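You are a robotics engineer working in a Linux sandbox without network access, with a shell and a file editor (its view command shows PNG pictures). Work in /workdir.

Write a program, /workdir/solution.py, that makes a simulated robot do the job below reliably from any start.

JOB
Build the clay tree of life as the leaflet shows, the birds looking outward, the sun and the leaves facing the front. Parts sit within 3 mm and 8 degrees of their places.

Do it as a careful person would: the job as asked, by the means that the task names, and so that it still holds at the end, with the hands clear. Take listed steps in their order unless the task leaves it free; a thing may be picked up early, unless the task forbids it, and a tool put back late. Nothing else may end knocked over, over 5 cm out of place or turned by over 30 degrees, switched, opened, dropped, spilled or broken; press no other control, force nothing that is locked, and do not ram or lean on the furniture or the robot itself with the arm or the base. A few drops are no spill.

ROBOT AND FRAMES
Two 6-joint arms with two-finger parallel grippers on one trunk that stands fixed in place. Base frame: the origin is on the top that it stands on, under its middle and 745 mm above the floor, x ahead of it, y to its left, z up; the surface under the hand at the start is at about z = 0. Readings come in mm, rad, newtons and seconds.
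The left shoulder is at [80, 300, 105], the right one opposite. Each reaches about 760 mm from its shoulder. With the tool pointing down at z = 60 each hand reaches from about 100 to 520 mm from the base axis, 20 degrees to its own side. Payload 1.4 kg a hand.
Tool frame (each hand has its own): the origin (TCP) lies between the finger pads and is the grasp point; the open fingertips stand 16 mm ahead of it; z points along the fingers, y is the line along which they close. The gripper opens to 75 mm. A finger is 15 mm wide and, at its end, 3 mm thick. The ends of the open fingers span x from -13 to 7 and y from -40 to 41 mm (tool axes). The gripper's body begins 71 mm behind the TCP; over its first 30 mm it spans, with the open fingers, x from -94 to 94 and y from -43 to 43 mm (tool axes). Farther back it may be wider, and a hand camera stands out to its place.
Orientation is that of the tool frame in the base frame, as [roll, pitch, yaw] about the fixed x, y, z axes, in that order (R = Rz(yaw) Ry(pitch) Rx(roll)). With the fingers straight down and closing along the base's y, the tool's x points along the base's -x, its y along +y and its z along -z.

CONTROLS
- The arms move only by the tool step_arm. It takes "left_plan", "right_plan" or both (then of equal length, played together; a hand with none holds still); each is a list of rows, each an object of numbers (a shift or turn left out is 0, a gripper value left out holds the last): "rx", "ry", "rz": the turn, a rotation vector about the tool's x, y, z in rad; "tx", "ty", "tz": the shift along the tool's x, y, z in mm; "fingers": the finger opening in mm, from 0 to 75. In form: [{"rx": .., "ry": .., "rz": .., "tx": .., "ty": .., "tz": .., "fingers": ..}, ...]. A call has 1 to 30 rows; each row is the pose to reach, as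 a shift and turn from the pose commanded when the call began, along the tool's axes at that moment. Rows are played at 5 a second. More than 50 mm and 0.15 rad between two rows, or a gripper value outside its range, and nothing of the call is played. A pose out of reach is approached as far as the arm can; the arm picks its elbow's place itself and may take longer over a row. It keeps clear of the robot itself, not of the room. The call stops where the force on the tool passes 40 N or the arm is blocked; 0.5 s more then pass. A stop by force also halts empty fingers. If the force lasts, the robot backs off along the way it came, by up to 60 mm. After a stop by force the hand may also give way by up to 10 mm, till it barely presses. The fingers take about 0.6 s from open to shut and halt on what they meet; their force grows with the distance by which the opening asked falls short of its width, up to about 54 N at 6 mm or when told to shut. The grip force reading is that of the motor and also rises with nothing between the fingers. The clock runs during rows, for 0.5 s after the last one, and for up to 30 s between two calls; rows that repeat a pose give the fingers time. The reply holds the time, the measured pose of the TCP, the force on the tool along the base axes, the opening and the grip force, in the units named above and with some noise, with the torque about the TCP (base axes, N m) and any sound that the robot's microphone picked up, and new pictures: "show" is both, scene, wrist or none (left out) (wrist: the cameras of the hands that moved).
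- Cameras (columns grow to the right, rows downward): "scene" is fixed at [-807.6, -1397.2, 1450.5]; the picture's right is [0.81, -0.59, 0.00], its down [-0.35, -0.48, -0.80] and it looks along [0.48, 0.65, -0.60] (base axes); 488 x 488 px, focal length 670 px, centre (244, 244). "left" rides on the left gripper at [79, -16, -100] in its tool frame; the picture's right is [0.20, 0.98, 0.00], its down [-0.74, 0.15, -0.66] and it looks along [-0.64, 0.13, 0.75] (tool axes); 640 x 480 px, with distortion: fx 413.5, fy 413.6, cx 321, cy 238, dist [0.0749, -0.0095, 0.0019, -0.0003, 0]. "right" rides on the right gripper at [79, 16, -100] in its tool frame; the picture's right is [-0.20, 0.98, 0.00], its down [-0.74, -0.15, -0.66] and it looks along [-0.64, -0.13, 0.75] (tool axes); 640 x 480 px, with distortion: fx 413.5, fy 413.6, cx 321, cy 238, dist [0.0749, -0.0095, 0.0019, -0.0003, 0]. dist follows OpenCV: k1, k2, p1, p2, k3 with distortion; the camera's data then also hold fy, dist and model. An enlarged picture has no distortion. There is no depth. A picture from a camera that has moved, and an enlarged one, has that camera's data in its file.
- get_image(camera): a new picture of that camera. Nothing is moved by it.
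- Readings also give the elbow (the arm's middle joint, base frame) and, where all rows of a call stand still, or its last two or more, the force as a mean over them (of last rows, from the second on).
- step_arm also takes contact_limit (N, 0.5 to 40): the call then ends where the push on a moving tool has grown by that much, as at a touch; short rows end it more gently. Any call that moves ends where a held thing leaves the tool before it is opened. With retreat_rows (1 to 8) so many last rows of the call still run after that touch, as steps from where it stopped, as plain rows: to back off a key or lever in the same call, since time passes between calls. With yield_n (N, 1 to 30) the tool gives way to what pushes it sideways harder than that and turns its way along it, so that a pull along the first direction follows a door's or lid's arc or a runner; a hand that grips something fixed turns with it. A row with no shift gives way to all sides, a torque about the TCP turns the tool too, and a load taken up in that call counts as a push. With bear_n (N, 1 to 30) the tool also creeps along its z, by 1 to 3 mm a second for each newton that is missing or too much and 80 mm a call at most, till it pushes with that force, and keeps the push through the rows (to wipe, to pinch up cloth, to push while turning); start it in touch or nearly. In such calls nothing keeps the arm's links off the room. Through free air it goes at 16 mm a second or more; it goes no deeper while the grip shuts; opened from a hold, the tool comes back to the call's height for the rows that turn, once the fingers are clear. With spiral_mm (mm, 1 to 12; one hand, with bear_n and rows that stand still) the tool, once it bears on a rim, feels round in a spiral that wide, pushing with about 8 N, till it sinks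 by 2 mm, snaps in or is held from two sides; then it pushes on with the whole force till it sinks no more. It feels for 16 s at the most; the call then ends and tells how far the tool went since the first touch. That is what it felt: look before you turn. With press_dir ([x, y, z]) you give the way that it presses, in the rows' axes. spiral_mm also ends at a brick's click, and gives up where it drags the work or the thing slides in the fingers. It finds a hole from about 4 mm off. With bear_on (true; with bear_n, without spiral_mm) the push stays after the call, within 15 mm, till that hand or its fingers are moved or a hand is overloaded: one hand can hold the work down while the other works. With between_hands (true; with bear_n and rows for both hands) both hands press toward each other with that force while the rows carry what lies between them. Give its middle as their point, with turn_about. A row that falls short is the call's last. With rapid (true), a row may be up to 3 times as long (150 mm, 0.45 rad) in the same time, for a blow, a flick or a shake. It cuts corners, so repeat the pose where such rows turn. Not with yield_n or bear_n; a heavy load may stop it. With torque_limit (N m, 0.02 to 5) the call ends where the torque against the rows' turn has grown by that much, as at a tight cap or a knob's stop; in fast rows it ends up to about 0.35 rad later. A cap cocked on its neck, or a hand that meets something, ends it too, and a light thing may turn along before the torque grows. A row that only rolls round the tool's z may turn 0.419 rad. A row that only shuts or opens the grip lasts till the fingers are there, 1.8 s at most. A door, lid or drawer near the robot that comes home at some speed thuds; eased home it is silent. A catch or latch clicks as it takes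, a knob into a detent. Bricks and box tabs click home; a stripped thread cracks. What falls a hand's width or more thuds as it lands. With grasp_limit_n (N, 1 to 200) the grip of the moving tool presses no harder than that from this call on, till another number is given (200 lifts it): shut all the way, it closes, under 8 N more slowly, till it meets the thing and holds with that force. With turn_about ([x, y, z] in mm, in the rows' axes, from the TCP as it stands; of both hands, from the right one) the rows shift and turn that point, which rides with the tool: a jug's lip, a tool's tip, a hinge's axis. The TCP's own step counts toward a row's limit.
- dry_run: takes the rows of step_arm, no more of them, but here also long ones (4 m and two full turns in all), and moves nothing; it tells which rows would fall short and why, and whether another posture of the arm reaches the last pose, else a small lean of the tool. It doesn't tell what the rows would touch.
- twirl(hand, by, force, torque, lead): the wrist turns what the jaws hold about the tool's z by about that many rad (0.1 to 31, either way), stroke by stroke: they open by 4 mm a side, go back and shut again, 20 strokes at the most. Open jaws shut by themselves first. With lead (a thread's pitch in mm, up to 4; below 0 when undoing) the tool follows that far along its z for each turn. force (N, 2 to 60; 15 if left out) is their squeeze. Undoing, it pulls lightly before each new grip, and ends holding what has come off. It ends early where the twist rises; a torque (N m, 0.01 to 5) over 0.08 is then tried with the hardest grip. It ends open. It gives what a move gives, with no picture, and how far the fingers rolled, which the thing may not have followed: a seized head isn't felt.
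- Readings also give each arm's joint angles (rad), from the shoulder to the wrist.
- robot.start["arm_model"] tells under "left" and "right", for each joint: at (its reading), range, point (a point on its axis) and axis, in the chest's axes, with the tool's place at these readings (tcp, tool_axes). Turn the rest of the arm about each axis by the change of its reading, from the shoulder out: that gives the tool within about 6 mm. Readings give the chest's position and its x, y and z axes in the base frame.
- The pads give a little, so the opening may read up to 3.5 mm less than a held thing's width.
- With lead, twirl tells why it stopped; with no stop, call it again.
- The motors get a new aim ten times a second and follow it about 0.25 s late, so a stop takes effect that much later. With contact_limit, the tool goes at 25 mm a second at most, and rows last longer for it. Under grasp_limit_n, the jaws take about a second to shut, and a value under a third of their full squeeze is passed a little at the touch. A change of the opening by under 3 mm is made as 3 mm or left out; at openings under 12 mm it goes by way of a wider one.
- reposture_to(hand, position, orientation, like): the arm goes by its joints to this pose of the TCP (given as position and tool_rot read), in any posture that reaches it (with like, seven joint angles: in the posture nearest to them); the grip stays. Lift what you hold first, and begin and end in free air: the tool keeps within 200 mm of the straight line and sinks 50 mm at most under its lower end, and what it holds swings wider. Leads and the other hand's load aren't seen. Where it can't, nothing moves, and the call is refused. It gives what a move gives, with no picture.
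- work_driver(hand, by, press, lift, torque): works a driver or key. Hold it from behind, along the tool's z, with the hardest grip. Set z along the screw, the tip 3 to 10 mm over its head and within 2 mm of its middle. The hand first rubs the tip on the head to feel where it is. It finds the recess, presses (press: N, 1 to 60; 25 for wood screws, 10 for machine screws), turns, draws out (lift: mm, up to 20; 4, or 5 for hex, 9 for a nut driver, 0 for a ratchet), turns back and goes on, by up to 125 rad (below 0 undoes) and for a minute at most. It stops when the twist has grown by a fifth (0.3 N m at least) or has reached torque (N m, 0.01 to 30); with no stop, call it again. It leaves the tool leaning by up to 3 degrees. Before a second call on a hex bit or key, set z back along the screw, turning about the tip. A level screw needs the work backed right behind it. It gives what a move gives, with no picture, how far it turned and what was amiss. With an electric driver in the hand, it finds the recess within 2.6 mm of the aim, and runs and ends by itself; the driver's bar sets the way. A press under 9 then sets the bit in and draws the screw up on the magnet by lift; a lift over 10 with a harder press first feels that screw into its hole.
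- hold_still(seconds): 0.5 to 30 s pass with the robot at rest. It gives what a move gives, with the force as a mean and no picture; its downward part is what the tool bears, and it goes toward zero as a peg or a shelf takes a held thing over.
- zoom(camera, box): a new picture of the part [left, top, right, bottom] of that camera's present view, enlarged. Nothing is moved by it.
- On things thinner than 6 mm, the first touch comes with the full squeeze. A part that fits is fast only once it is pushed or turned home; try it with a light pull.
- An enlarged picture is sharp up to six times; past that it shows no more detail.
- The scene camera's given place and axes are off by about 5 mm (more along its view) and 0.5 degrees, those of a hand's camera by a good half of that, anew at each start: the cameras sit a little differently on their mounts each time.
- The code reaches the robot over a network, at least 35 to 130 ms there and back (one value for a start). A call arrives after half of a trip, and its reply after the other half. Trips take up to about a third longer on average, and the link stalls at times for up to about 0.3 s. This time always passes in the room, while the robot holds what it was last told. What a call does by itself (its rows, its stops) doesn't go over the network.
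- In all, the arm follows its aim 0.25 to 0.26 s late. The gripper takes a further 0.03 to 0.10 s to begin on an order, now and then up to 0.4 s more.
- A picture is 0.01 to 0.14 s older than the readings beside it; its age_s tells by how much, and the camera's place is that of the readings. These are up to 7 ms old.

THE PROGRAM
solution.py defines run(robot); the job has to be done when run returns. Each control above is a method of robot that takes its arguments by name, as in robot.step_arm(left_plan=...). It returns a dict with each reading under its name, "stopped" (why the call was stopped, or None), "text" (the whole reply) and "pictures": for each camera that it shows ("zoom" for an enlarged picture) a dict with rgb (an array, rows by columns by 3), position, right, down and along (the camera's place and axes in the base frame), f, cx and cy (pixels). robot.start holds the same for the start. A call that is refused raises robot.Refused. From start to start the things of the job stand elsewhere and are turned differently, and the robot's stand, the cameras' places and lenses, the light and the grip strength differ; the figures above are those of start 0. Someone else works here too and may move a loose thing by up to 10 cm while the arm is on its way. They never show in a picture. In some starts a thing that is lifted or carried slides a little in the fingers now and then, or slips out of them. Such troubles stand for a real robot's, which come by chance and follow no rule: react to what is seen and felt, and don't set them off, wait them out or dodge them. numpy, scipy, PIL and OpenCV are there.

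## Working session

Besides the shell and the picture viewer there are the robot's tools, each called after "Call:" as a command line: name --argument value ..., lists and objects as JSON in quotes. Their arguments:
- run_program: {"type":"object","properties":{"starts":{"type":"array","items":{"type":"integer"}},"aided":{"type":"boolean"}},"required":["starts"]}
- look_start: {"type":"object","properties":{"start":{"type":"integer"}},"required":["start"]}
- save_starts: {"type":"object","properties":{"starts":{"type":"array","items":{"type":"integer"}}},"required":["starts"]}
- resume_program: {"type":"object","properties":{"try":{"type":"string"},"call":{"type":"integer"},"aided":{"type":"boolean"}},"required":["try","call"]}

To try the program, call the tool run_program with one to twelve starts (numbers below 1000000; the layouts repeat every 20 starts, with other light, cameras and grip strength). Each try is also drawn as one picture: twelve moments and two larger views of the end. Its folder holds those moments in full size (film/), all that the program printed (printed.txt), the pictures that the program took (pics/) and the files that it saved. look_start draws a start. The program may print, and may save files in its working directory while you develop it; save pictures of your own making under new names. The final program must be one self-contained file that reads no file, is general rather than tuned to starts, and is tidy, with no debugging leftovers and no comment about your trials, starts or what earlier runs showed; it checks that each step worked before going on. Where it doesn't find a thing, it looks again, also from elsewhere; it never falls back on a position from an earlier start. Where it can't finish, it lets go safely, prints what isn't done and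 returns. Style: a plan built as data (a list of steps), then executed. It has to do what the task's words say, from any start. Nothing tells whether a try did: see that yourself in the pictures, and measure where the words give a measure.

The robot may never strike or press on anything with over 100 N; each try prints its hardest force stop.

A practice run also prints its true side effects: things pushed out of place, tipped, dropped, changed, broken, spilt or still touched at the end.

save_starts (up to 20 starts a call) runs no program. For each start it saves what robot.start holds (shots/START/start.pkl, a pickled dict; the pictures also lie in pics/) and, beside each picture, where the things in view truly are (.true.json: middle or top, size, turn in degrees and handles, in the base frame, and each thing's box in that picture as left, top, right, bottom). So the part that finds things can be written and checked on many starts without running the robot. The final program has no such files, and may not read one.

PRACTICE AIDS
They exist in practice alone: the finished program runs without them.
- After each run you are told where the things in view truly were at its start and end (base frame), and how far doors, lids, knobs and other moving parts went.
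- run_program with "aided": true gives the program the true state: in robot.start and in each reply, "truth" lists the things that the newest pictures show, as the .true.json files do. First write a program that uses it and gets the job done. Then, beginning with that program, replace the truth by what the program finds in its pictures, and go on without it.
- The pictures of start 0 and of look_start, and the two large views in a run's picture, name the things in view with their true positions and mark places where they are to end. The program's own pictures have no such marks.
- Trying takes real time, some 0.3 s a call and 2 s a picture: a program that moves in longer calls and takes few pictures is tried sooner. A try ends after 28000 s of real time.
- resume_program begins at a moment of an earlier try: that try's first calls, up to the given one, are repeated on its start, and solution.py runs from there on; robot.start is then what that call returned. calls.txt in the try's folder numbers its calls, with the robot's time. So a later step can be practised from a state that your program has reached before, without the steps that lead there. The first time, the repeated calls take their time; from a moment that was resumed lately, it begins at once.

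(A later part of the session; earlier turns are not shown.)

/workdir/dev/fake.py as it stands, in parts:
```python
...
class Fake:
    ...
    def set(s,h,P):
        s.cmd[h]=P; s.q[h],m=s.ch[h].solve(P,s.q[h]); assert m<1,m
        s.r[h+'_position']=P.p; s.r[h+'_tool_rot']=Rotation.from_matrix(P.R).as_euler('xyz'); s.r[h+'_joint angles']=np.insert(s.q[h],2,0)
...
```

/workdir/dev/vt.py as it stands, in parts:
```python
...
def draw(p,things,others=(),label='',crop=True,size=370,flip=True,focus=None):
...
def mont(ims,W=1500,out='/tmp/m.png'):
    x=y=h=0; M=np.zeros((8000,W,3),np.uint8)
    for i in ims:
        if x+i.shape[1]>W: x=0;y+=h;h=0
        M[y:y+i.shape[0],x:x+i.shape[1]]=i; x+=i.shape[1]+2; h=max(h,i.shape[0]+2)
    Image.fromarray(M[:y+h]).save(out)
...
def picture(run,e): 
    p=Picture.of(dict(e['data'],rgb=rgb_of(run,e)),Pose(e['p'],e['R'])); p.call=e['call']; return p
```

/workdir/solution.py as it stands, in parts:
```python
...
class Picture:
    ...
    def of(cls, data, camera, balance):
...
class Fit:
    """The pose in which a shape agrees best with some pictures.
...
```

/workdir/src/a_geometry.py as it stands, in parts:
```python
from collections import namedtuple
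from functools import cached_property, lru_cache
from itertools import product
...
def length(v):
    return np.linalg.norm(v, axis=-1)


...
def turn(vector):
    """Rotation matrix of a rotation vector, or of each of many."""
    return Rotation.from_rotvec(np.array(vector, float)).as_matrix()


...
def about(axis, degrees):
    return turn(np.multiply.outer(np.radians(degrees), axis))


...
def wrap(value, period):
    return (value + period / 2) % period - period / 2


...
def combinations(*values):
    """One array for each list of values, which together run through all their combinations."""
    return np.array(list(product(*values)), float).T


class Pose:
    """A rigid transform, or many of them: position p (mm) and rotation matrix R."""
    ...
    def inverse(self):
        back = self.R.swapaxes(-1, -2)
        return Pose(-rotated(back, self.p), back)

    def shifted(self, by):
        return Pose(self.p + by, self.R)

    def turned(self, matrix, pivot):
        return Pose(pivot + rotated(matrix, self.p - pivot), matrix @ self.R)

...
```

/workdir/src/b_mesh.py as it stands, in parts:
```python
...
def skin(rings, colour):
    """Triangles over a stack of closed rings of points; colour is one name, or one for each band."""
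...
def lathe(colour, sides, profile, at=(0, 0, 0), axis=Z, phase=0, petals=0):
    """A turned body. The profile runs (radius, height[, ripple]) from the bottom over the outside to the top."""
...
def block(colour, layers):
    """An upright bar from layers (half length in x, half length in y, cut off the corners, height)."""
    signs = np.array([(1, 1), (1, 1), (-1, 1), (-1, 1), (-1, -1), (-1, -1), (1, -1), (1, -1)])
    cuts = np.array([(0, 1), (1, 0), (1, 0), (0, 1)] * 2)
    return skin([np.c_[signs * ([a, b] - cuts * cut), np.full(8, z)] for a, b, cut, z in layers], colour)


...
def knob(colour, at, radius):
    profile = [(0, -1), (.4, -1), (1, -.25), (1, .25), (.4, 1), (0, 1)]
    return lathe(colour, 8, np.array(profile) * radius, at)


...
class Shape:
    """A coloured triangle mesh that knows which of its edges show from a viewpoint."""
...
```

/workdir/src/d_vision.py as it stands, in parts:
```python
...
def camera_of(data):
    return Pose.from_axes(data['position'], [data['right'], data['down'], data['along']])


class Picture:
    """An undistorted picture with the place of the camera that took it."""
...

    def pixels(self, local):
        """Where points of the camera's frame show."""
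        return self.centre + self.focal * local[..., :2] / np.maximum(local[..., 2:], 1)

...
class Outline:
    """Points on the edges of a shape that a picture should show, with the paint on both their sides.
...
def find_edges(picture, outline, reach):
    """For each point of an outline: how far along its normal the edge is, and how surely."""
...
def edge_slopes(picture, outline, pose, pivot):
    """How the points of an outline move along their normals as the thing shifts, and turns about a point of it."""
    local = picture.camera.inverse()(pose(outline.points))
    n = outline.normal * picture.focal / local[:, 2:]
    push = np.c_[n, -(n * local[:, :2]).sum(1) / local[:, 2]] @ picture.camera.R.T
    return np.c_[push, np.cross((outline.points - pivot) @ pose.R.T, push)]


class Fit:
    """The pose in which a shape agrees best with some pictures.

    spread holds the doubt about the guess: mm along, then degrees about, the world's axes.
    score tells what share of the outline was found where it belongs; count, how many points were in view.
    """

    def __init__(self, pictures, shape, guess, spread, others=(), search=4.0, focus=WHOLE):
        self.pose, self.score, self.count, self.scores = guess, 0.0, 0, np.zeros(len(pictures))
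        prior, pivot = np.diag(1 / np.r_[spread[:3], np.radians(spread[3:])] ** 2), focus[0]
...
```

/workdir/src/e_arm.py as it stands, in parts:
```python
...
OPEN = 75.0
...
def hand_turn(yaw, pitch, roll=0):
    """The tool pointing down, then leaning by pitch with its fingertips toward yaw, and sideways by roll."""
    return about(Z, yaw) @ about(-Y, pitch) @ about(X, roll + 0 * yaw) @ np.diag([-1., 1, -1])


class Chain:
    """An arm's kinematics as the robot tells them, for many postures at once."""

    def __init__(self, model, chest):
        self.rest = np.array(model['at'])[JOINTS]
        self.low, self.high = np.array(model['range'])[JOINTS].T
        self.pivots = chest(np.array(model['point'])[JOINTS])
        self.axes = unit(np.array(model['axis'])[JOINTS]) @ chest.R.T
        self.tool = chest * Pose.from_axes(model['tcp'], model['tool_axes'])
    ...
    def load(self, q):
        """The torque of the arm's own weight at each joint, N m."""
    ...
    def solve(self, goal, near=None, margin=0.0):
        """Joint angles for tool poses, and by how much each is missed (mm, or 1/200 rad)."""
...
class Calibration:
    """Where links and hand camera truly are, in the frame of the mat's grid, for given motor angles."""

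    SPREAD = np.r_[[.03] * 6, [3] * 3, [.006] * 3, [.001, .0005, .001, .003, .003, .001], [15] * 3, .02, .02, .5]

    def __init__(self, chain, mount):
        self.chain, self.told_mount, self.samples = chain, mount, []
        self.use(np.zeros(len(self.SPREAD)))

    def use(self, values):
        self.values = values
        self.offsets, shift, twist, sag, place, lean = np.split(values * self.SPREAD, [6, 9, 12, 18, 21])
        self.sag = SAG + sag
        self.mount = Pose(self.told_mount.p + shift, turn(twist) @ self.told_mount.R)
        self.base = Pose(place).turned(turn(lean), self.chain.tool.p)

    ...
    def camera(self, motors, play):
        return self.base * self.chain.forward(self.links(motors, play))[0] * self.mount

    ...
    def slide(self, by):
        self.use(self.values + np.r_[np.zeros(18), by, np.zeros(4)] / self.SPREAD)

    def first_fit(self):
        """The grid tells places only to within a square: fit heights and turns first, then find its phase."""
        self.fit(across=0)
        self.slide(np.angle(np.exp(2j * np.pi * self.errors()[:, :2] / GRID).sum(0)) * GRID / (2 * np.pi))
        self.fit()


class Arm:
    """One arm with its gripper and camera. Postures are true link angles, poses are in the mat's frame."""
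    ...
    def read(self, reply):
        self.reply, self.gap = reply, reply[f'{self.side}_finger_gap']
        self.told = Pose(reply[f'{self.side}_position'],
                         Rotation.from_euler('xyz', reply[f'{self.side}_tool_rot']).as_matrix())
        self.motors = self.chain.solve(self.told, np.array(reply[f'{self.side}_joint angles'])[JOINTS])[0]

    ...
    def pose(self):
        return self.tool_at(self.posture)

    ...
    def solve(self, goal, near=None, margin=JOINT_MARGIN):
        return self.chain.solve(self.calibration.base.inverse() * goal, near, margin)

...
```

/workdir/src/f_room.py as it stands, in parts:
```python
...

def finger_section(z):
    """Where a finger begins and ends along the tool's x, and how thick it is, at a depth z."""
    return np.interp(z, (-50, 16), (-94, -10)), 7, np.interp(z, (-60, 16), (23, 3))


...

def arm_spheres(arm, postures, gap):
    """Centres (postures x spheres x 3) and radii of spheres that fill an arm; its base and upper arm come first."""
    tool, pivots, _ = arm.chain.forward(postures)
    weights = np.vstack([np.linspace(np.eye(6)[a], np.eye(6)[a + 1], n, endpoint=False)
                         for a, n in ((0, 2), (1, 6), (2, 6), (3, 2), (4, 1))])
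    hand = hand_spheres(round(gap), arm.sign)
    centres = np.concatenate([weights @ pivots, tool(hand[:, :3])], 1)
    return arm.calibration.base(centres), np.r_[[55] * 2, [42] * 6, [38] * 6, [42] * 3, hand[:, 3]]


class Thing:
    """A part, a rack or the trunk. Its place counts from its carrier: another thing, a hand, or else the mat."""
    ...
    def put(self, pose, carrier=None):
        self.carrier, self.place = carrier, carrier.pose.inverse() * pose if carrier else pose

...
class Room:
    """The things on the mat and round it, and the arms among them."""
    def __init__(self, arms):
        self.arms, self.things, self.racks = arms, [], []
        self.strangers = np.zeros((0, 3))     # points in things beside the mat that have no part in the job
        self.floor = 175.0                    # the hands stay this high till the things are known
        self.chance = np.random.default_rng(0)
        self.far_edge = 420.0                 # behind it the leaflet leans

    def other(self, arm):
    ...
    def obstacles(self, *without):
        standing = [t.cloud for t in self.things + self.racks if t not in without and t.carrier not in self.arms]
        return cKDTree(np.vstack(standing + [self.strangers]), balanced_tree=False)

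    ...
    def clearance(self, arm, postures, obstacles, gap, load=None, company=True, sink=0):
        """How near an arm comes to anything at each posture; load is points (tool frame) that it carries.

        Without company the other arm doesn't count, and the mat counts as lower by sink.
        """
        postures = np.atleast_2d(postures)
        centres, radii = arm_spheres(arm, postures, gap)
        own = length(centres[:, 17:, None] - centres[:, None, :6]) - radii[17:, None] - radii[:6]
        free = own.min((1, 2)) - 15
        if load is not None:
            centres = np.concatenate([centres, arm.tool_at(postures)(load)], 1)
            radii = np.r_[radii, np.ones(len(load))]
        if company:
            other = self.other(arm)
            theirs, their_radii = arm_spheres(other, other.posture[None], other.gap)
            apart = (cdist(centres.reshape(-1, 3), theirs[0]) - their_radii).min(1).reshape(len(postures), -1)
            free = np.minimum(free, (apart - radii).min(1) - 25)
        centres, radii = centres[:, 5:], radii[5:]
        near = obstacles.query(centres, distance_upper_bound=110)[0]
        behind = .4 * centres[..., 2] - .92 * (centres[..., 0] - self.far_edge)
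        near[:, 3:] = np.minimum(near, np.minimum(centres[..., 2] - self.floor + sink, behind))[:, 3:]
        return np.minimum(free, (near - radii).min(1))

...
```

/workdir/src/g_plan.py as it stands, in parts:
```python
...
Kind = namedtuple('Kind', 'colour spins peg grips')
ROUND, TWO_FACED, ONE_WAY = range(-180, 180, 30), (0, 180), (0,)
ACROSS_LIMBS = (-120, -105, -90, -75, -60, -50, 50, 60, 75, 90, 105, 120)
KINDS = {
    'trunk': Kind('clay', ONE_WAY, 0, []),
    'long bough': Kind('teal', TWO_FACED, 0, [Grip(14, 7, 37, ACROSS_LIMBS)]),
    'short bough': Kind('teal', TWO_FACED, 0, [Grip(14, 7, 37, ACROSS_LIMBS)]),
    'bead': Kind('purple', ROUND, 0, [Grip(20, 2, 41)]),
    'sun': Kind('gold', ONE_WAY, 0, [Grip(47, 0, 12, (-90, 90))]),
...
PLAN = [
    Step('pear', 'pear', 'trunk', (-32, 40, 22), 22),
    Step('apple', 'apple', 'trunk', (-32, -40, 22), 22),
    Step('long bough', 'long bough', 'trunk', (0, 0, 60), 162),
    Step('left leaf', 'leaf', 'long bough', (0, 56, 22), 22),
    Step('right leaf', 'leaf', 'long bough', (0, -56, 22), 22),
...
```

View /tmp/m.png

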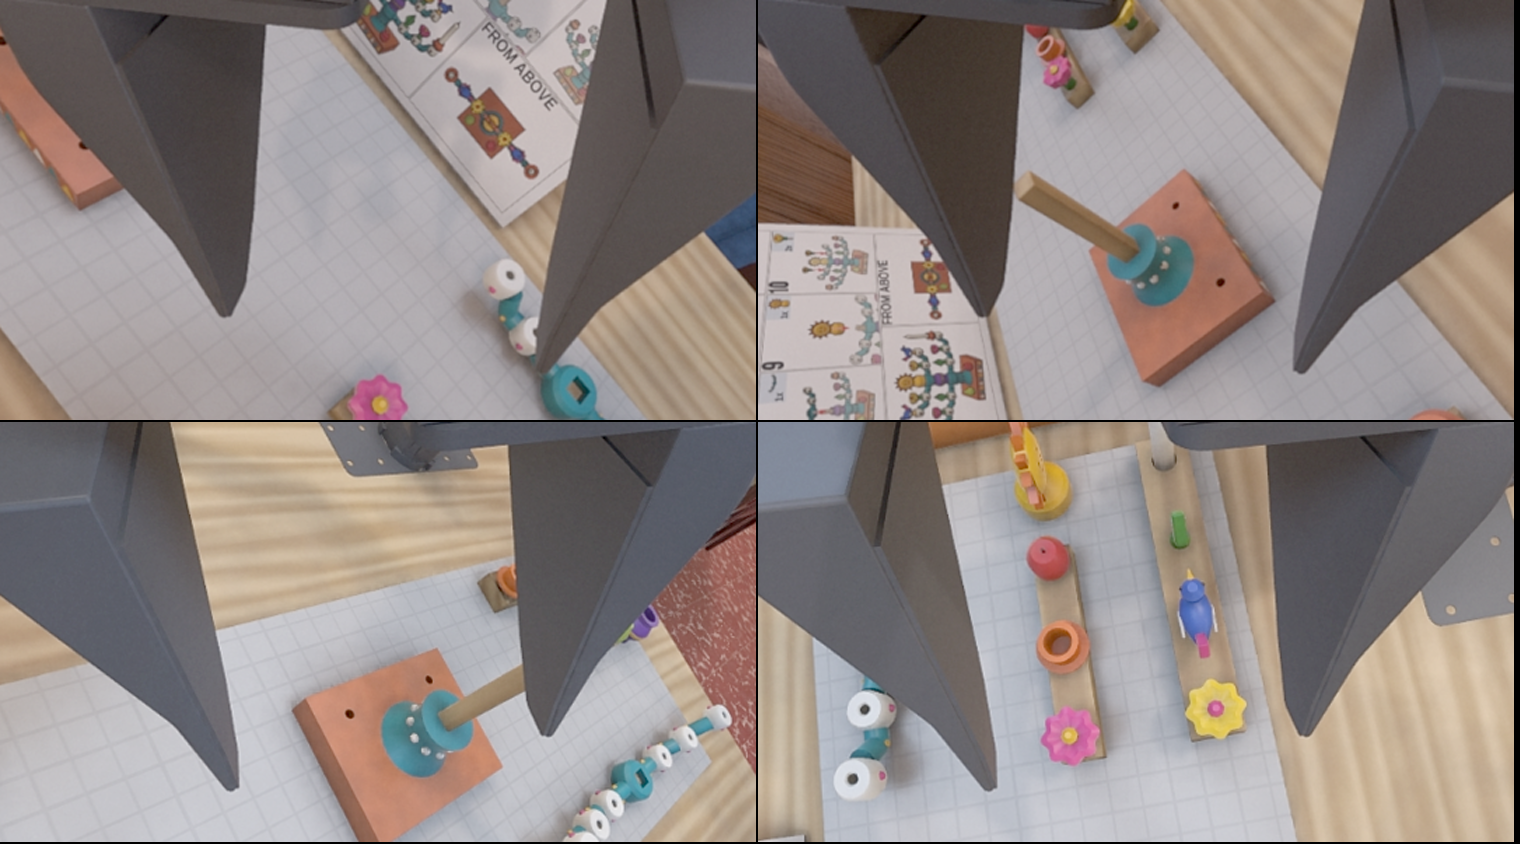

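```bash
cd /workdir && cat > dev/refine.py <<'E'
# offline fit of the tunable numbers (those with a decimal point) of a shape expression to pictures
from vt import *
import re,vt
NUM=re.compile(r'(?<![\w.])\d+\.\d+')
def refine(src,groups,reaches=(6,4,3,3,2,2),sigma=1.5,make=None,count=700):
    keys=list(dict.fromkeys(NUM.findall(src))); x0=np.array(list(map(float,keys))); x=x0.copy(); n=len(x)
    def text(x,f=repr): return NUM.sub(lambda m:f(float(x[keys.index(m.group())])),src)
    def build(x,g):
        return eval('('+text(x)+')',dict(vars(vt),**g.get('env',{})))
    for g in groups: g.setdefault('guess',g['pose']); g['cam0']=[p.camera for p in g['pictures']]
    N=n+sum(6+2*len(g['pictures']) for g in groups); drift=np.zeros(N)
    prior=[np.full(n,sigma)]
    for g in groups: prior+=[np.r_[g['spread'][:3],np.radians(g['spread'][3:])],np.full(2*len(g['pictures']),g.get('shift',1e-3))]
    prior=1/np.concatenate(prior)**2
    for reach in reaches:
        A=[];b=[];w=[];at=n; cache={}
        for g in groups:
            key=repr(g.get('env'))
            if key not in cache:
                s=build(x,g); cache[key]=s,np.stack([(build(x+.01*np.eye(n)[i],g).points-s.points)/.01 for i in range(n)],-1)
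            s,D=cache[key]; g['shape']=s; g['at']=at; fo=g.get('focus',WHOLE)
            for k,p in enumerate(g['pictures']):
                o=Outline(p,s,g['pose'],g.get('others',()),fo,count)
                if len(o.uv)<8: continue
                off,sure=find_edges(p,o,reach); sl=edge_slopes(p,o,g['pose'],fo[0]); a=np.zeros((len(off),N))
                dP=D[o.ends[:,0]]*(1-o.share[...,None])+D[o.ends[:,1]]*o.share[...,None]
                a[:,:n]=np.einsum('ij,ijk->ik',sl[:,:3]@g['pose'].R,dP); a[:,at:at+6]=sl; a[:,at+6+2*k:at+8+2*k]=-sl[:,:3]@p.camera.R[:,:2]
                A.append(a);b.append(off);w.append(sure*min(1,150/len(off)))
            at+=6+2*len(g['pictures'])
        A,b,w=map(np.concatenate,(A,b,w)); st=np.zeros(N)
        for sc in reach*np.array([.6,.4,.3,.3]):
            W=A.T*w/(sc+(b-A@st)**2/sc)**2; H=W@A+np.diag(prior); st=np.linalg.solve(H,W@b-prior*drift)
        drift+=st; x=x+st[:n]
        for g in groups:
            at=g['at']; fo=g.get('focus',WHOLE); g['pose']=g['pose'].turned(turn(st[at+3:at+6]),g['pose'](fo[0])).shifted(st[at:at+3])
            for k,p in enumerate(g['pictures']): p.camera=p.camera.shifted(p.camera.R[:,:2]@st[at+6+2*k:at+8+2*k])
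    sd=np.sqrt(np.diag(np.linalg.inv(H))[:n]); r=b-A@st
    print('rms',round(float(np.sqrt((w*np.minimum(r**2,4)).sum()/w.sum())),2),'|',' '.join(f'{k}>{v:.2f}'+('?' if e>.3 else '') for k,v,e in zip(keys,x,sd)))
    for g in groups: g['shape']=build(x,g)
    return text(x,lambda v:f'{v:.2f}')
E
cat > /tmp/g3.py <<'E'
import sys; sys.path.insert(0,'/workdir/dev')
from refine import *
def fingers(gap,sections):
    def finger(sign):
        rings=[[(x,sign*(gap/2+y),z) for x,y in [(front,0),(front,thick),(back,thick),(back,0)][::sign]] for z,back,front,thick in sections]
        return skin([[np.mean(rings[0],0)]*4]+rings+[[np.mean(rings[-1],0)]*4],'dark')
    return Shape(finger(1),finger(-1))
vt.fingers=fingers
src="fingers(gap,[(-60,-94,7.0,23),(-47,-94,7.0,19.0),(-35,-53.0,7.0,15.0),(-17,-31.0,7.0,9.5),(-4.0,-19.0,7.0,5.0),(16.0,-1.0,7.01,3.0)])"
G=[]
for n in range(20):
    s=pickle.load(open(f'/workdir/shots/{n}/start.pkl','rb'))
    for h in('left','right'):
        T=Pose(s[h+'_position'],Rotation.from_euler('xyz',s[h+'_tool_rot']).as_matrix()); m=T.inverse()*camera_of(s['pictures'][h])
        p=Picture.of(s['pictures'][h],m); g=dict(pictures=[p],pose=Pose(),spread=(2,2,2,.3,.3,.3),env=dict(gap=75),focus=(np.array([0,0,0.]),58))
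        if n<2: print(h,m.p,s[h+'_finger_gap'])
        G.append(g)
S=eval(src,dict(vars(vt),gap=75))
for g in G:
    g['guess']=Pose(); f=Fit(g['pictures'],S,Pose(),g['spread'],search=6,focus=g['focus']); g['pose']=Pose(f.pose.p)
src=refine(src,G,sigma=2); print(src)
for it in range(2):
    P=np.array([g['pose'].p for g in G]); print(P[::2].mean(0),P[1::2].mean(0),P[::2].std(0),P[1::2].std(0))
    break
mont([draw(g['pictures'][0],[(g['shape'],g['pose'])],size=500,focus=g['focus']) for g in G[:9]],1520)
E
python3 /tmp/g3.py
```

```text
left [ 79.1  -16.44 -99.69] 74.9
right [ 79.34  16.87 -99.65] 74.9
left [  78.3   -16.05 -100.16] 75.0
right [ 78.08  17.2  -99.26] 75.0
rms 0.58 | 7.0>7.90 19.0>17.96? 53.0>40.98? 15.0>14.64 31.0>27.86? 9.5>7.06 4.0>2.38? 5.0>4.16 16.0>12.95 1.0>4.58? 7.01>6.35 3.0>2.82
fingers(gap,[(-60,-94,7.90,23),(-47,-94,7.90,17.96),(-35,-40.98,7.90,14.64),(-17,-27.86,7.90,7.06),(-2.38,-17.96,7.90,4.16),(12.95,-4.58,6.35,2.82)])
[ 0.47 -0.13  1.92] [-0.9   0.02  2.27] [2.   1.55 2.34] [3.16 1.76 2.41]
```

View /tmp/m.png

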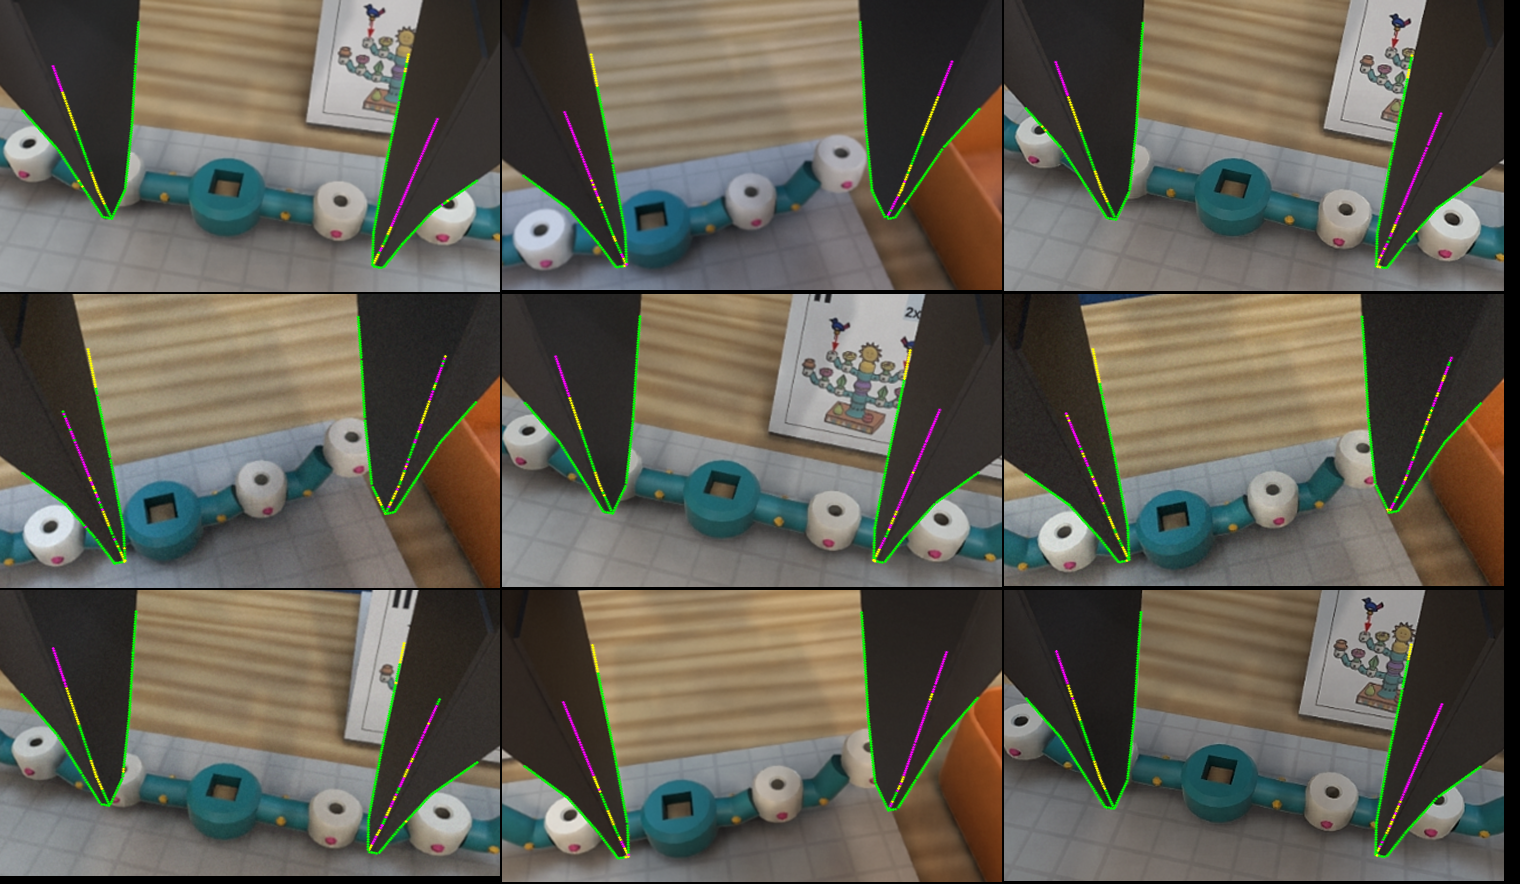

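```bash
cd /workdir && sed -i 's|^src="fingers.*|src="fingers(gap,[(-60,-94,7,23),(-47,-94,7,20),(-33,-50.0,7,15.0),(-15,-29.0,7,8.0),(0.01,-17.0,7,4.2),(15.5,-3.0,6.0,2.8)])".replace("15.5","31/2").replace("0.01","-0.5")|' /tmp/g3.py && python3 /tmp/g3.py
```

```text
left [ 79.1  -16.44 -99.69] 74.9
right [ 79.34  16.87 -99.65] 74.9
left [  78.3   -16.05 -100.16] 75.0
right [ 78.08  17.2  -99.26] 75.0
rms 0.6 | 50.0>42.19 15.0>14.85 29.0>29.15 8.0>7.20 0.5>-1.02? 17.0>18.20? 4.2>3.96 3.0>5.32 6.0>5.36 2.8>2.87
fingers(gap,[(-60,-94,7,23),(-47,-94,7,20),(-33,-42.19,7,14.85),(-15,-29.15,7,7.20),(--1.02,-18.20,7,3.96),(31/2,-5.32,5.36,2.87)])
[ 1.28 -0.05 -0.36] [ 0.02  0.02 -0.19] [1.96 1.41 2.25] [3.17 1.76 2.43]
```

```bash
cd /workdir && python3 - <<'E'
import re
s=open('src/f_room.py').read()
a=s.index('def finger_section'); b=s.index('def arm_spheres')
s=s[:a]+s[b:]
s=s.replace('''        self.strangers = np.zeros((0, 3))     # points in things beside the mat that have no part in the job
        self.floor = 175.0                    # the hands stay this high till the things are known
        self.chance = np.random.default_rng(0)
        self.far_edge = 420.0                 # behind it the leaflet leans
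''','''        self.floor = 175.0                            # the hands stay this high while the things' places are unknown
        self.area = np.array([[0, -500], [420, 500]])  # round it the leaflet leans and other things may stand
        self.chance = np.random.default_rng(0)
''')
s=s.replace("return cKDTree(np.vstack(standing + [self.strangers]), balanced_tree=False)","return cKDTree(np.vstack(standing + [-1e3 * Z]), balanced_tree=False)")
s=s.replace('''        behind = .4 * centres[..., 2] - .92 * (centres[..., 0] - self.far_edge)
        near[:, 3:] = np.minimum(near, np.minimum(centres[..., 2] - self.floor + sink, behind))[:, 3:]
''','''        x, y, z = np.moveaxis(centres, -1, 0)
        behind = .4 * z - .92 * (x - self.area[1, 0])
        beside = np.maximum(np.minimum(y - self.area[0, 1], self.area[1, 1] - y), z - CLUTTER)
        near[:, 3:] = np.min([near, z - self.floor + sink, behind, beside], 0)[:, 3:]
''')
s=s.replace('def arm_spheres','CLUTTER = 115.0     # mm to which things beside the work may reach\n\n\ndef arm_spheres')
open('src/f_room.py','w').write(s)

hand='''# A finger's sections: the place along the tool's z, where it begins and ends along x, and its thickness.
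FINGER = np.array([(-60, -94, 7, 23), (-47, -94, 7, 20), (-33, -50, 7, 14.9), (-15, -29.2, 7, 7.2), (1, -18.2, 7, 4),
                   (15.5, -5.3, 5.4, 2.9)])


@lru_cache(None)
def hand_shape(gap, side):
    """The gripper as a camera sees it."""
    def finger(sign):
        rings = [[(x, sign * (gap / 2 + y), z) for x, y in [(front, 0), (front, thick), (back, thick), (back, 0)][::sign]]
                 for z, back, front, thick in FINGER]
        return skin([[np.mean(rings[0], 0)] * 4] + rings + [[np.mean(rings[-1], 0)] * 4], 'dark')

    rails, faces, paint = block('dark', [(0, 0, 0, -84), (52, 45, 0, -84), (52, 45, 0, -58), (0, 0, 0, -58)])
    return Shape(finger(1), finger(-1), (rails - 43 * X, faces, paint),
                 lathe('dark', 8, [(0, -240), (34, -240), (34, -84), (0, -84)], -44 * X),
                 knob('dark', (88, -18 * side, -110), 19))


@lru_cache(None)
def hand_spheres(gap, side):
    """Spheres (x, y, z, radius) that fill the gripper and its camera."""
    spheres = []
    for z in (14.5, 10.5, 6, 1, -5, -12, -20, -29, -39, -51):
        back, front, thick = (np.interp(z, FINGER[:, 0], column) for column in FINGER.T[1:])
        row = np.linspace(back + thick / 2, front - thick / 2, int((front - back) / max(thick, 5)) + 2)
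        spheres += [(x, sign * (gap + thick) / 2, z, thick / 2) for x in row for sign in (1, -1)]
    spheres += [(x, y, -71, 13) for x in (-84, -64, -44, -24, -4) for y in (-34, -17, 0, 17, 34)]
    spheres += [(-44, 0, z, 30) for z in (-100, -125, -150)] + [(-80, 0, -95, 18), (86, -17 * side, -108, 20)]
    spheres += [(x, -side * (x + 44) / 7.6, -114, 7) for x in (-5, 10, 25, 40, 55)]
    return np.array(spheres)


'''
s=open('src/e_arm.py').read()
s=s.replace('class Chain:',hand+'class Chain:')
s=s.replace("SPREAD = np.r_[[.03] * 6, [3] * 3,","SPREAD = np.r_[[.03] * 6, [.4] * 3,")
s=s.replace('''        self.chain, self.told_mount, self.samples = chain, mount, []''','''        self.chain, self.told_mount, self.seen_mount, self.samples = chain, mount, mount, []''')
s=s.replace("self.mount = Pose(self.told_mount.p + shift, turn(twist) @ self.told_mount.R)","self.mount = Pose(shift, turn(twist)) * self.seen_mount")
s=s.replace('''    def first_fit(self):
        """The grid tells places only to within a square: fit heights and turns first, then find its phase."""
''','''    def find_mount(self, pictures, side):
        """Where the camera sits on the hand, from where the open fingertips show in its pictures."""
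        fingers = Fit([picture.taken_from(self.told_mount) for picture in pictures], hand_shape(OPEN, side), Pose(),
                      (3, 3, 3, .2, .2, .2), search=9, focus=(np.zeros(3), 50))
        self.seen_mount = fingers.pose.inverse() * self.told_mount

    def first_fit(self):
        """The grid tells places only to within a square: fit heights and turns first, then find its phase."""
''')
open('src/e_arm.py','w').write(s)
s=open('src/d_vision.py').read()
s=s.replace('''    def pixels(self, local):''','''    def taken_from(self, camera):
        twin = copy(self)
        twin.camera = camera
        return twin

    def pixels(self, local):''')
open('src/d_vision.py','w').write(s)
s=open('src/a_geometry.py').read()
s=s.replace('from functools','from copy import copy\nfrom functools')
open('src/a_geometry.py','w').write(s)
E
cat > src/h_carry.py <<'E'
# --------------------------------------------------------------------------- choosing how to carry a part

BACK_OFF = 48.0     # mm along the fingers between a grip and where the hand starts for it
HOVER = 12.0        # mm over a hole or a post at which a part arrives
SLACK = 14.0        # mm by which the fingers open wider than a part
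LIFT = 28.0         # mm that free a part from a rack's hole or stub

# How a part is carried: the arm, the tool's pose in the part's frame, the part's width there, the turn about its
# axis that it gets, and the arm's postures before it takes it and over its seat.
Carry = namedtuple('Carry', 'arm grasp width spin start arrival')


class Seat:
    """Where a part is to end: its pose in its support's frame, and how far above that it begins to engage."""

    def __init__(self, support, place, rise, peg):
        self.support, self.place, self.rise = support, place, rise
        self.mouth = place.p + (rise - peg) * Z

    def pose(self, height=0.0):
        return self.support.pose * self.place.shifted(height * Z)


def along_fingers(tool, by):
    return tool.shifted(by * tool.up)


@lru_cache(None)
def grasps_of(grip, spins):
    """The tool's poses in a part's frame for a grip, how awkward each is, and the spin between any two of them."""
    yaw, pitch, roll = combinations(grip.yaws, range(0, 85, 5), grip.rolls)
    turns = hand_turn(yaw, pitch, roll)
    spin = wrap(yaw - yaw[:, None], 360)
    alike = (pitch == pitch[:, None]) & (roll == roll[:, None]) & np.isin(spin, wrap(np.array(spins), 360))
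    awkward = np.abs(pitch - 20) / 25 + np.abs(roll) / 10
    return Pose(grip.height * Z - turns @ [-1, 0, grip.depth], turns), awkward, np.where(alike, spin, np.nan)


def efforts(room, arm, tools, width, rise, surroundings):
    """How hard it is to take or leave a part with the tool at each of some poses (inf: it can't be done).

    Also gives the postures with the hand drawn back along its fingers, and with the part lifted by rise.
    """
    postures, miss = zip(*(arm.solve(goal) for goal in (along_fingers(tools, -BACK_OFF), tools, tools.shifted(rise * Z))))
    back, at, lifted = postures = np.array(postures)
    margin = np.minimum(postures - arm.chain.low, arm.chain.high - postures).min((0, 2))
    cost = 12 * np.maximum(.2 - margin, 0) + 2 * (np.maximum(at[:, 1] - .8, 0) + np.maximum(.9 - at[:, 2], 0))
    cost[np.max(miss, 0) > .3] = np.inf
    stations = [(back, share, min(width + SLACK, OPEN)) for share in (0, .3, .65, 1)]
    stations += [(lifted, share, width) for share in np.linspace(0, 1, int(rise / 15) + 2)]
    for obstacles, least, enough, sink in zip(surroundings, (2.5, .5), (14, 5), (12, 0)):
        free = np.full(len(cost), np.inf)
        for end, share, gap in stations:
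            k = np.flatnonzero((cost < np.inf) & (free > least))
            if len(k):
                free[k] = np.minimum(free[k], room.clearance(arm, at[k] + share * (end[k] - at[k]), obstacles, gap,
                                                             company=False, sink=sink))
        cost += np.where(free > least, 2.5 * np.maximum(1 - free / enough, 0), np.inf)
    return cost, back, lifted


def plan_carry(room, thing, start, seat, arms):
    """The arm and grip that can best take a part from a pose to a seat, or None."""
    kind, best = KINDS[thing.kind], (np.inf, None)
    supports = [t for t in room.racks + room.things if t in room.racks + [seat.support, thing.carrier]]
    surroundings = room.obstacles(thing, *supports), room.obstacles(*set(room.things) - set(supports))
    for arm, grip in product(arms, kind.grips):
        grasps, awkward, spin = grasps_of(grip, kind.spins)
        taking, before, _ = efforts(room, arm, start * grasps, grip.width,
                                    thing.seat.rise + HOVER if thing.seat else LIFT, surroundings)
        if taking.min() == np.inf:
            continue
        ends = seat.pose() * grasps
        giving, _, over = efforts(room, arm, ends, grip.width, seat.rise + HOVER, surroundings)
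        mouth = seat.support.pose(seat.mouth)
        sight = np.linspace(mouth, ends.shifted(seat.rise * Z)(arm.calibration.mount.p), 24)[5:]
        giving += 2 * (room.obstacles(thing).query(sight, distance_upper_bound=6)[0].min(0) < 6)
        cost = (taking + awkward)[:, None] + giving + .3 * np.abs(before[:, None] - over).max(2)
        cost[np.isnan(spin)] = np.inf
        a, b = np.unravel_index(cost.argmin(), cost.shape)
        best = min(best, (cost[a, b], Carry(arm, grasps[a], grip.width, spin[a, b], before[a], over[b])),
                   key=lambda option: option[0])
    return best[1]
E
sed -i 's/ROUND, TWO_FACED, ONE_WAY = range(-180, 180, 30)/ROUND, TWO_FACED, ONE_WAY = range(-180, 180, 15)/' src/g_plan.py
cat > dev/stub.py <<'E'
TRUE_PLACES=[('holder',245,288,16),('pink flower',245,346,16),('yellow flower',245,404,16),('candle',245,462,0),('leaf',330,289,16),('bird',330,347,16),('pear',330,404,16),('bead',330,462,0),('long bough',460,315,0),('trunk',330,95,0),
 ('holder',330,-226,16),('pink flower',330,-168,16),('yellow flower',245,-168,16),('candle',245,-342,0),('leaf',245,-283,16),('bird',245,-225,16),('apple',330,-284,16),('sun',330,-342,0),('short bough',460,-260,0)]
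RACK=Shape(block('wood',[(0,0,0,0),(15,30,0,0),(15,30,0,16),(0,0,0,16)]))
def stub_room(room,off=np.zeros(3)):
    room.things=[Thing(k,Pose(np.array(p,float)+off)) for k,*p in TRUE_PLACES]
    room.racks=[Thing('rack',Pose(np.array([x,y,0.])+off),RACK) for k,x,y,z in TRUE_PLACES if z or k=='candle']
    room.floor=0; room.area=np.array([[0,-383],[495,495]])+off[:2]
E
cat > dev/t_plan.py <<'E'
import sys; sys.path.insert(0,'/workdir/dev')
from fake import *
import vt; exec(open('/workdir/dev/stub.py').read())
robot=Fake(); arms=[Arm(robot,s) for s in('left','right')]; room=Room(arms); stub_room(room)
for a in arms: a.calibration.values[20]=-9/15; a.calibration.slide([0,0])
named={'trunk':room.things[9]}
for st in PLAN:
    seat=Seat(named[st.onto],Pose(st.at,about(Z,st.yaw)),st.mouth-st.at[2]+KINDS[st.kind].peg,KINDS[st.kind].peg)
    th=min((t for t in room.things if t.kind==st.kind and not t.seat),key=lambda t:length(t.pose.p-seat.pose().p)); t=time.time()
    c=plan_carry(room,th,th.pose,seat,arms)
    if c:
        g=c.grasp; z=g.up; pitch=np.degrees(np.arccos(-z[2])); yaw=np.degrees(np.arctan2(-g.R[0,1],g.R[1,1])); dt=time.time()-t
        ob=room.obstacles(th); e=seat.pose()*Pose((0,0,0),about(Z,c.spin))*g
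        fr=[round(room.clearance(c.arm,c.arm.solve(P)[0],ob,c.width+SLACK,company=False)[0],1) for P in (th.pose*g,e)]
        print(f'{st.name:20}',c.arm.side,'yaw',round(yaw),'->',round(wrap(yaw+c.spin+st.yaw,360)),'pitch',round(pitch),'roll',round(np.degrees(np.arcsin(g.R[2,1]))),'w',c.width,'free',*fr,c.start,c.arrival,round(dt,1))
    else: print(st.name,None,round(time.time()-t,1))
    th.put(seat.pose(),seat.support); th.seat=seat; named[st.name]=th
E
python3 dev/t_plan.py
```

```text
pear                 left yaw -90 -> 75 pitch 0 roll 0 w 24 free 7.1 5.1 [-0.22  0.03  1.92  1.19  1.57 -1.79] [0.46 0.04 1.97 1.13 1.57 1.77] 3.0
apple                right yaw -75 -> 45 pitch 35 roll 0 w 25.5 free 6.4 3.7 [0.4  0.03 1.98 1.22 2.18 1.74] [1.01 0.23 1.84 0.48 1.7  0.19] 3.2
long bough           left yaw 75 -> -105 pitch 50 roll 0 w 37 free 1.3 3.2 [0.32 0.49 1.58 1.14 2.44 1.67] [ 0.33  0.16  1.46  1.44  0.7  -1.46] 1.1
left leaf            left yaw -90 -> -90 pitch 35 roll 0 w 9 free 8.5 10.6 [-0.28  0.1   1.88  1.35  0.99 -1.91] [ 0.31 -0.01  1.79  1.15  0.99 -1.2 ] 0.5
right leaf           right yaw -90 -> 90 pitch 20 roll 0 w 9 free 10.0 7.6 [ 0.27 -0.28  2.16  1.36  1.91  1.86] [ 0.87  0.53  1.07  1.27  1.35 -0.67] 0.7
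left pink flower     left yaw -45 -> -75 pitch 20 roll 0 w 33 free 5.5 13.9 [-0.41 -0.41  2.27  1.16  1.25 -1.17] [ 0.31 -0.02  1.74  1.23  1.28 -0.97] 3.1
right pink flower    right yaw 90 -> 90 pitch 20 roll 0 w 33 free 10.8 13.9 [ 0.35  0.03  1.91  1.08  1.24 -1.2 ] [ 0.8   0.38  1.26  1.24  1.33 -0.74] 4.7
left holder          left yaw -60 -> -45 pitch 20 roll 0 w 24.5 free 12.5 15.3 [-0.12 -0.45  2.26  1.19  1.25 -1.14] [ 0.17 -0.11  1.72  1.24  1.37 -0.59] 3.1
right holder         right yaw -30 -> 30 pitch 20 roll 0 w 24.5 free 12.1 15.2 [ 0.37 -0.12  2.03  1.01  1.84  0.86] [0.75 0.21 1.39 1.2  1.65 0.22] 5.5
bead None 0.2
short bough          right yaw -75 -> 105 pitch 40 roll 0 w 37 free 3.5 10.9 [0.37 0.54 1.41 1.28 2.26 1.72] [ 0.83  0.61  0.78  1.33  1.   -0.87] 0.8
sun None 0.2
left yellow flower   left yaw 60 -> -75 pitch 35 roll 0 w 33 free 7.9 14.1 [-0.19 -0.65  2.47  0.9   2.02  0.76] [ 0.36 -0.07  1.61  1.22  1.09 -0.85] 1.7
right yellow flower  right yaw 105 -> 75 pitch 30 roll 0 w 33 free 9.6 14.0 [ 0.3  -0.22  2.17  1.17  1.05 -1.53] [ 0.86  0.41  1.03  1.22  1.35 -0.4 ] 2.4
left bird            left yaw 95 -> -85 pitch 28 roll 11 w 22 free 1.8 4.9 [0.01 0.24 1.71 1.42 1.99 1.68] [ 0.33 -0.12  1.56  1.35  1.24 -1.14] 0.6
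right bird           left yaw -87 -> -87 pitch 35 roll 5 w 22 free 4.5 7.4 [ 1.21  0.61  1.26  0.66  1.47 -0.29] [ 0.76  0.2   1.27  1.15  1.22 -0.69] 1.7
left candle          left yaw 90 -> -45 pitch 50 roll 0 w 14 free 15.1 10.9 [-0.14 -0.36  2.37  0.96  2.43  1.36] [-0.07 -0.44  2.02  0.89  0.96 -0.64] 0.7
right candle         right yaw -60 -> 90 pitch 50 roll 0 w 14 free 14.0 21.0 [ 0.58 -0.49  2.45  1.25  2.44  1.66] [ 0.5   0.01  1.65  0.96  0.83 -0.87] 1.2
```

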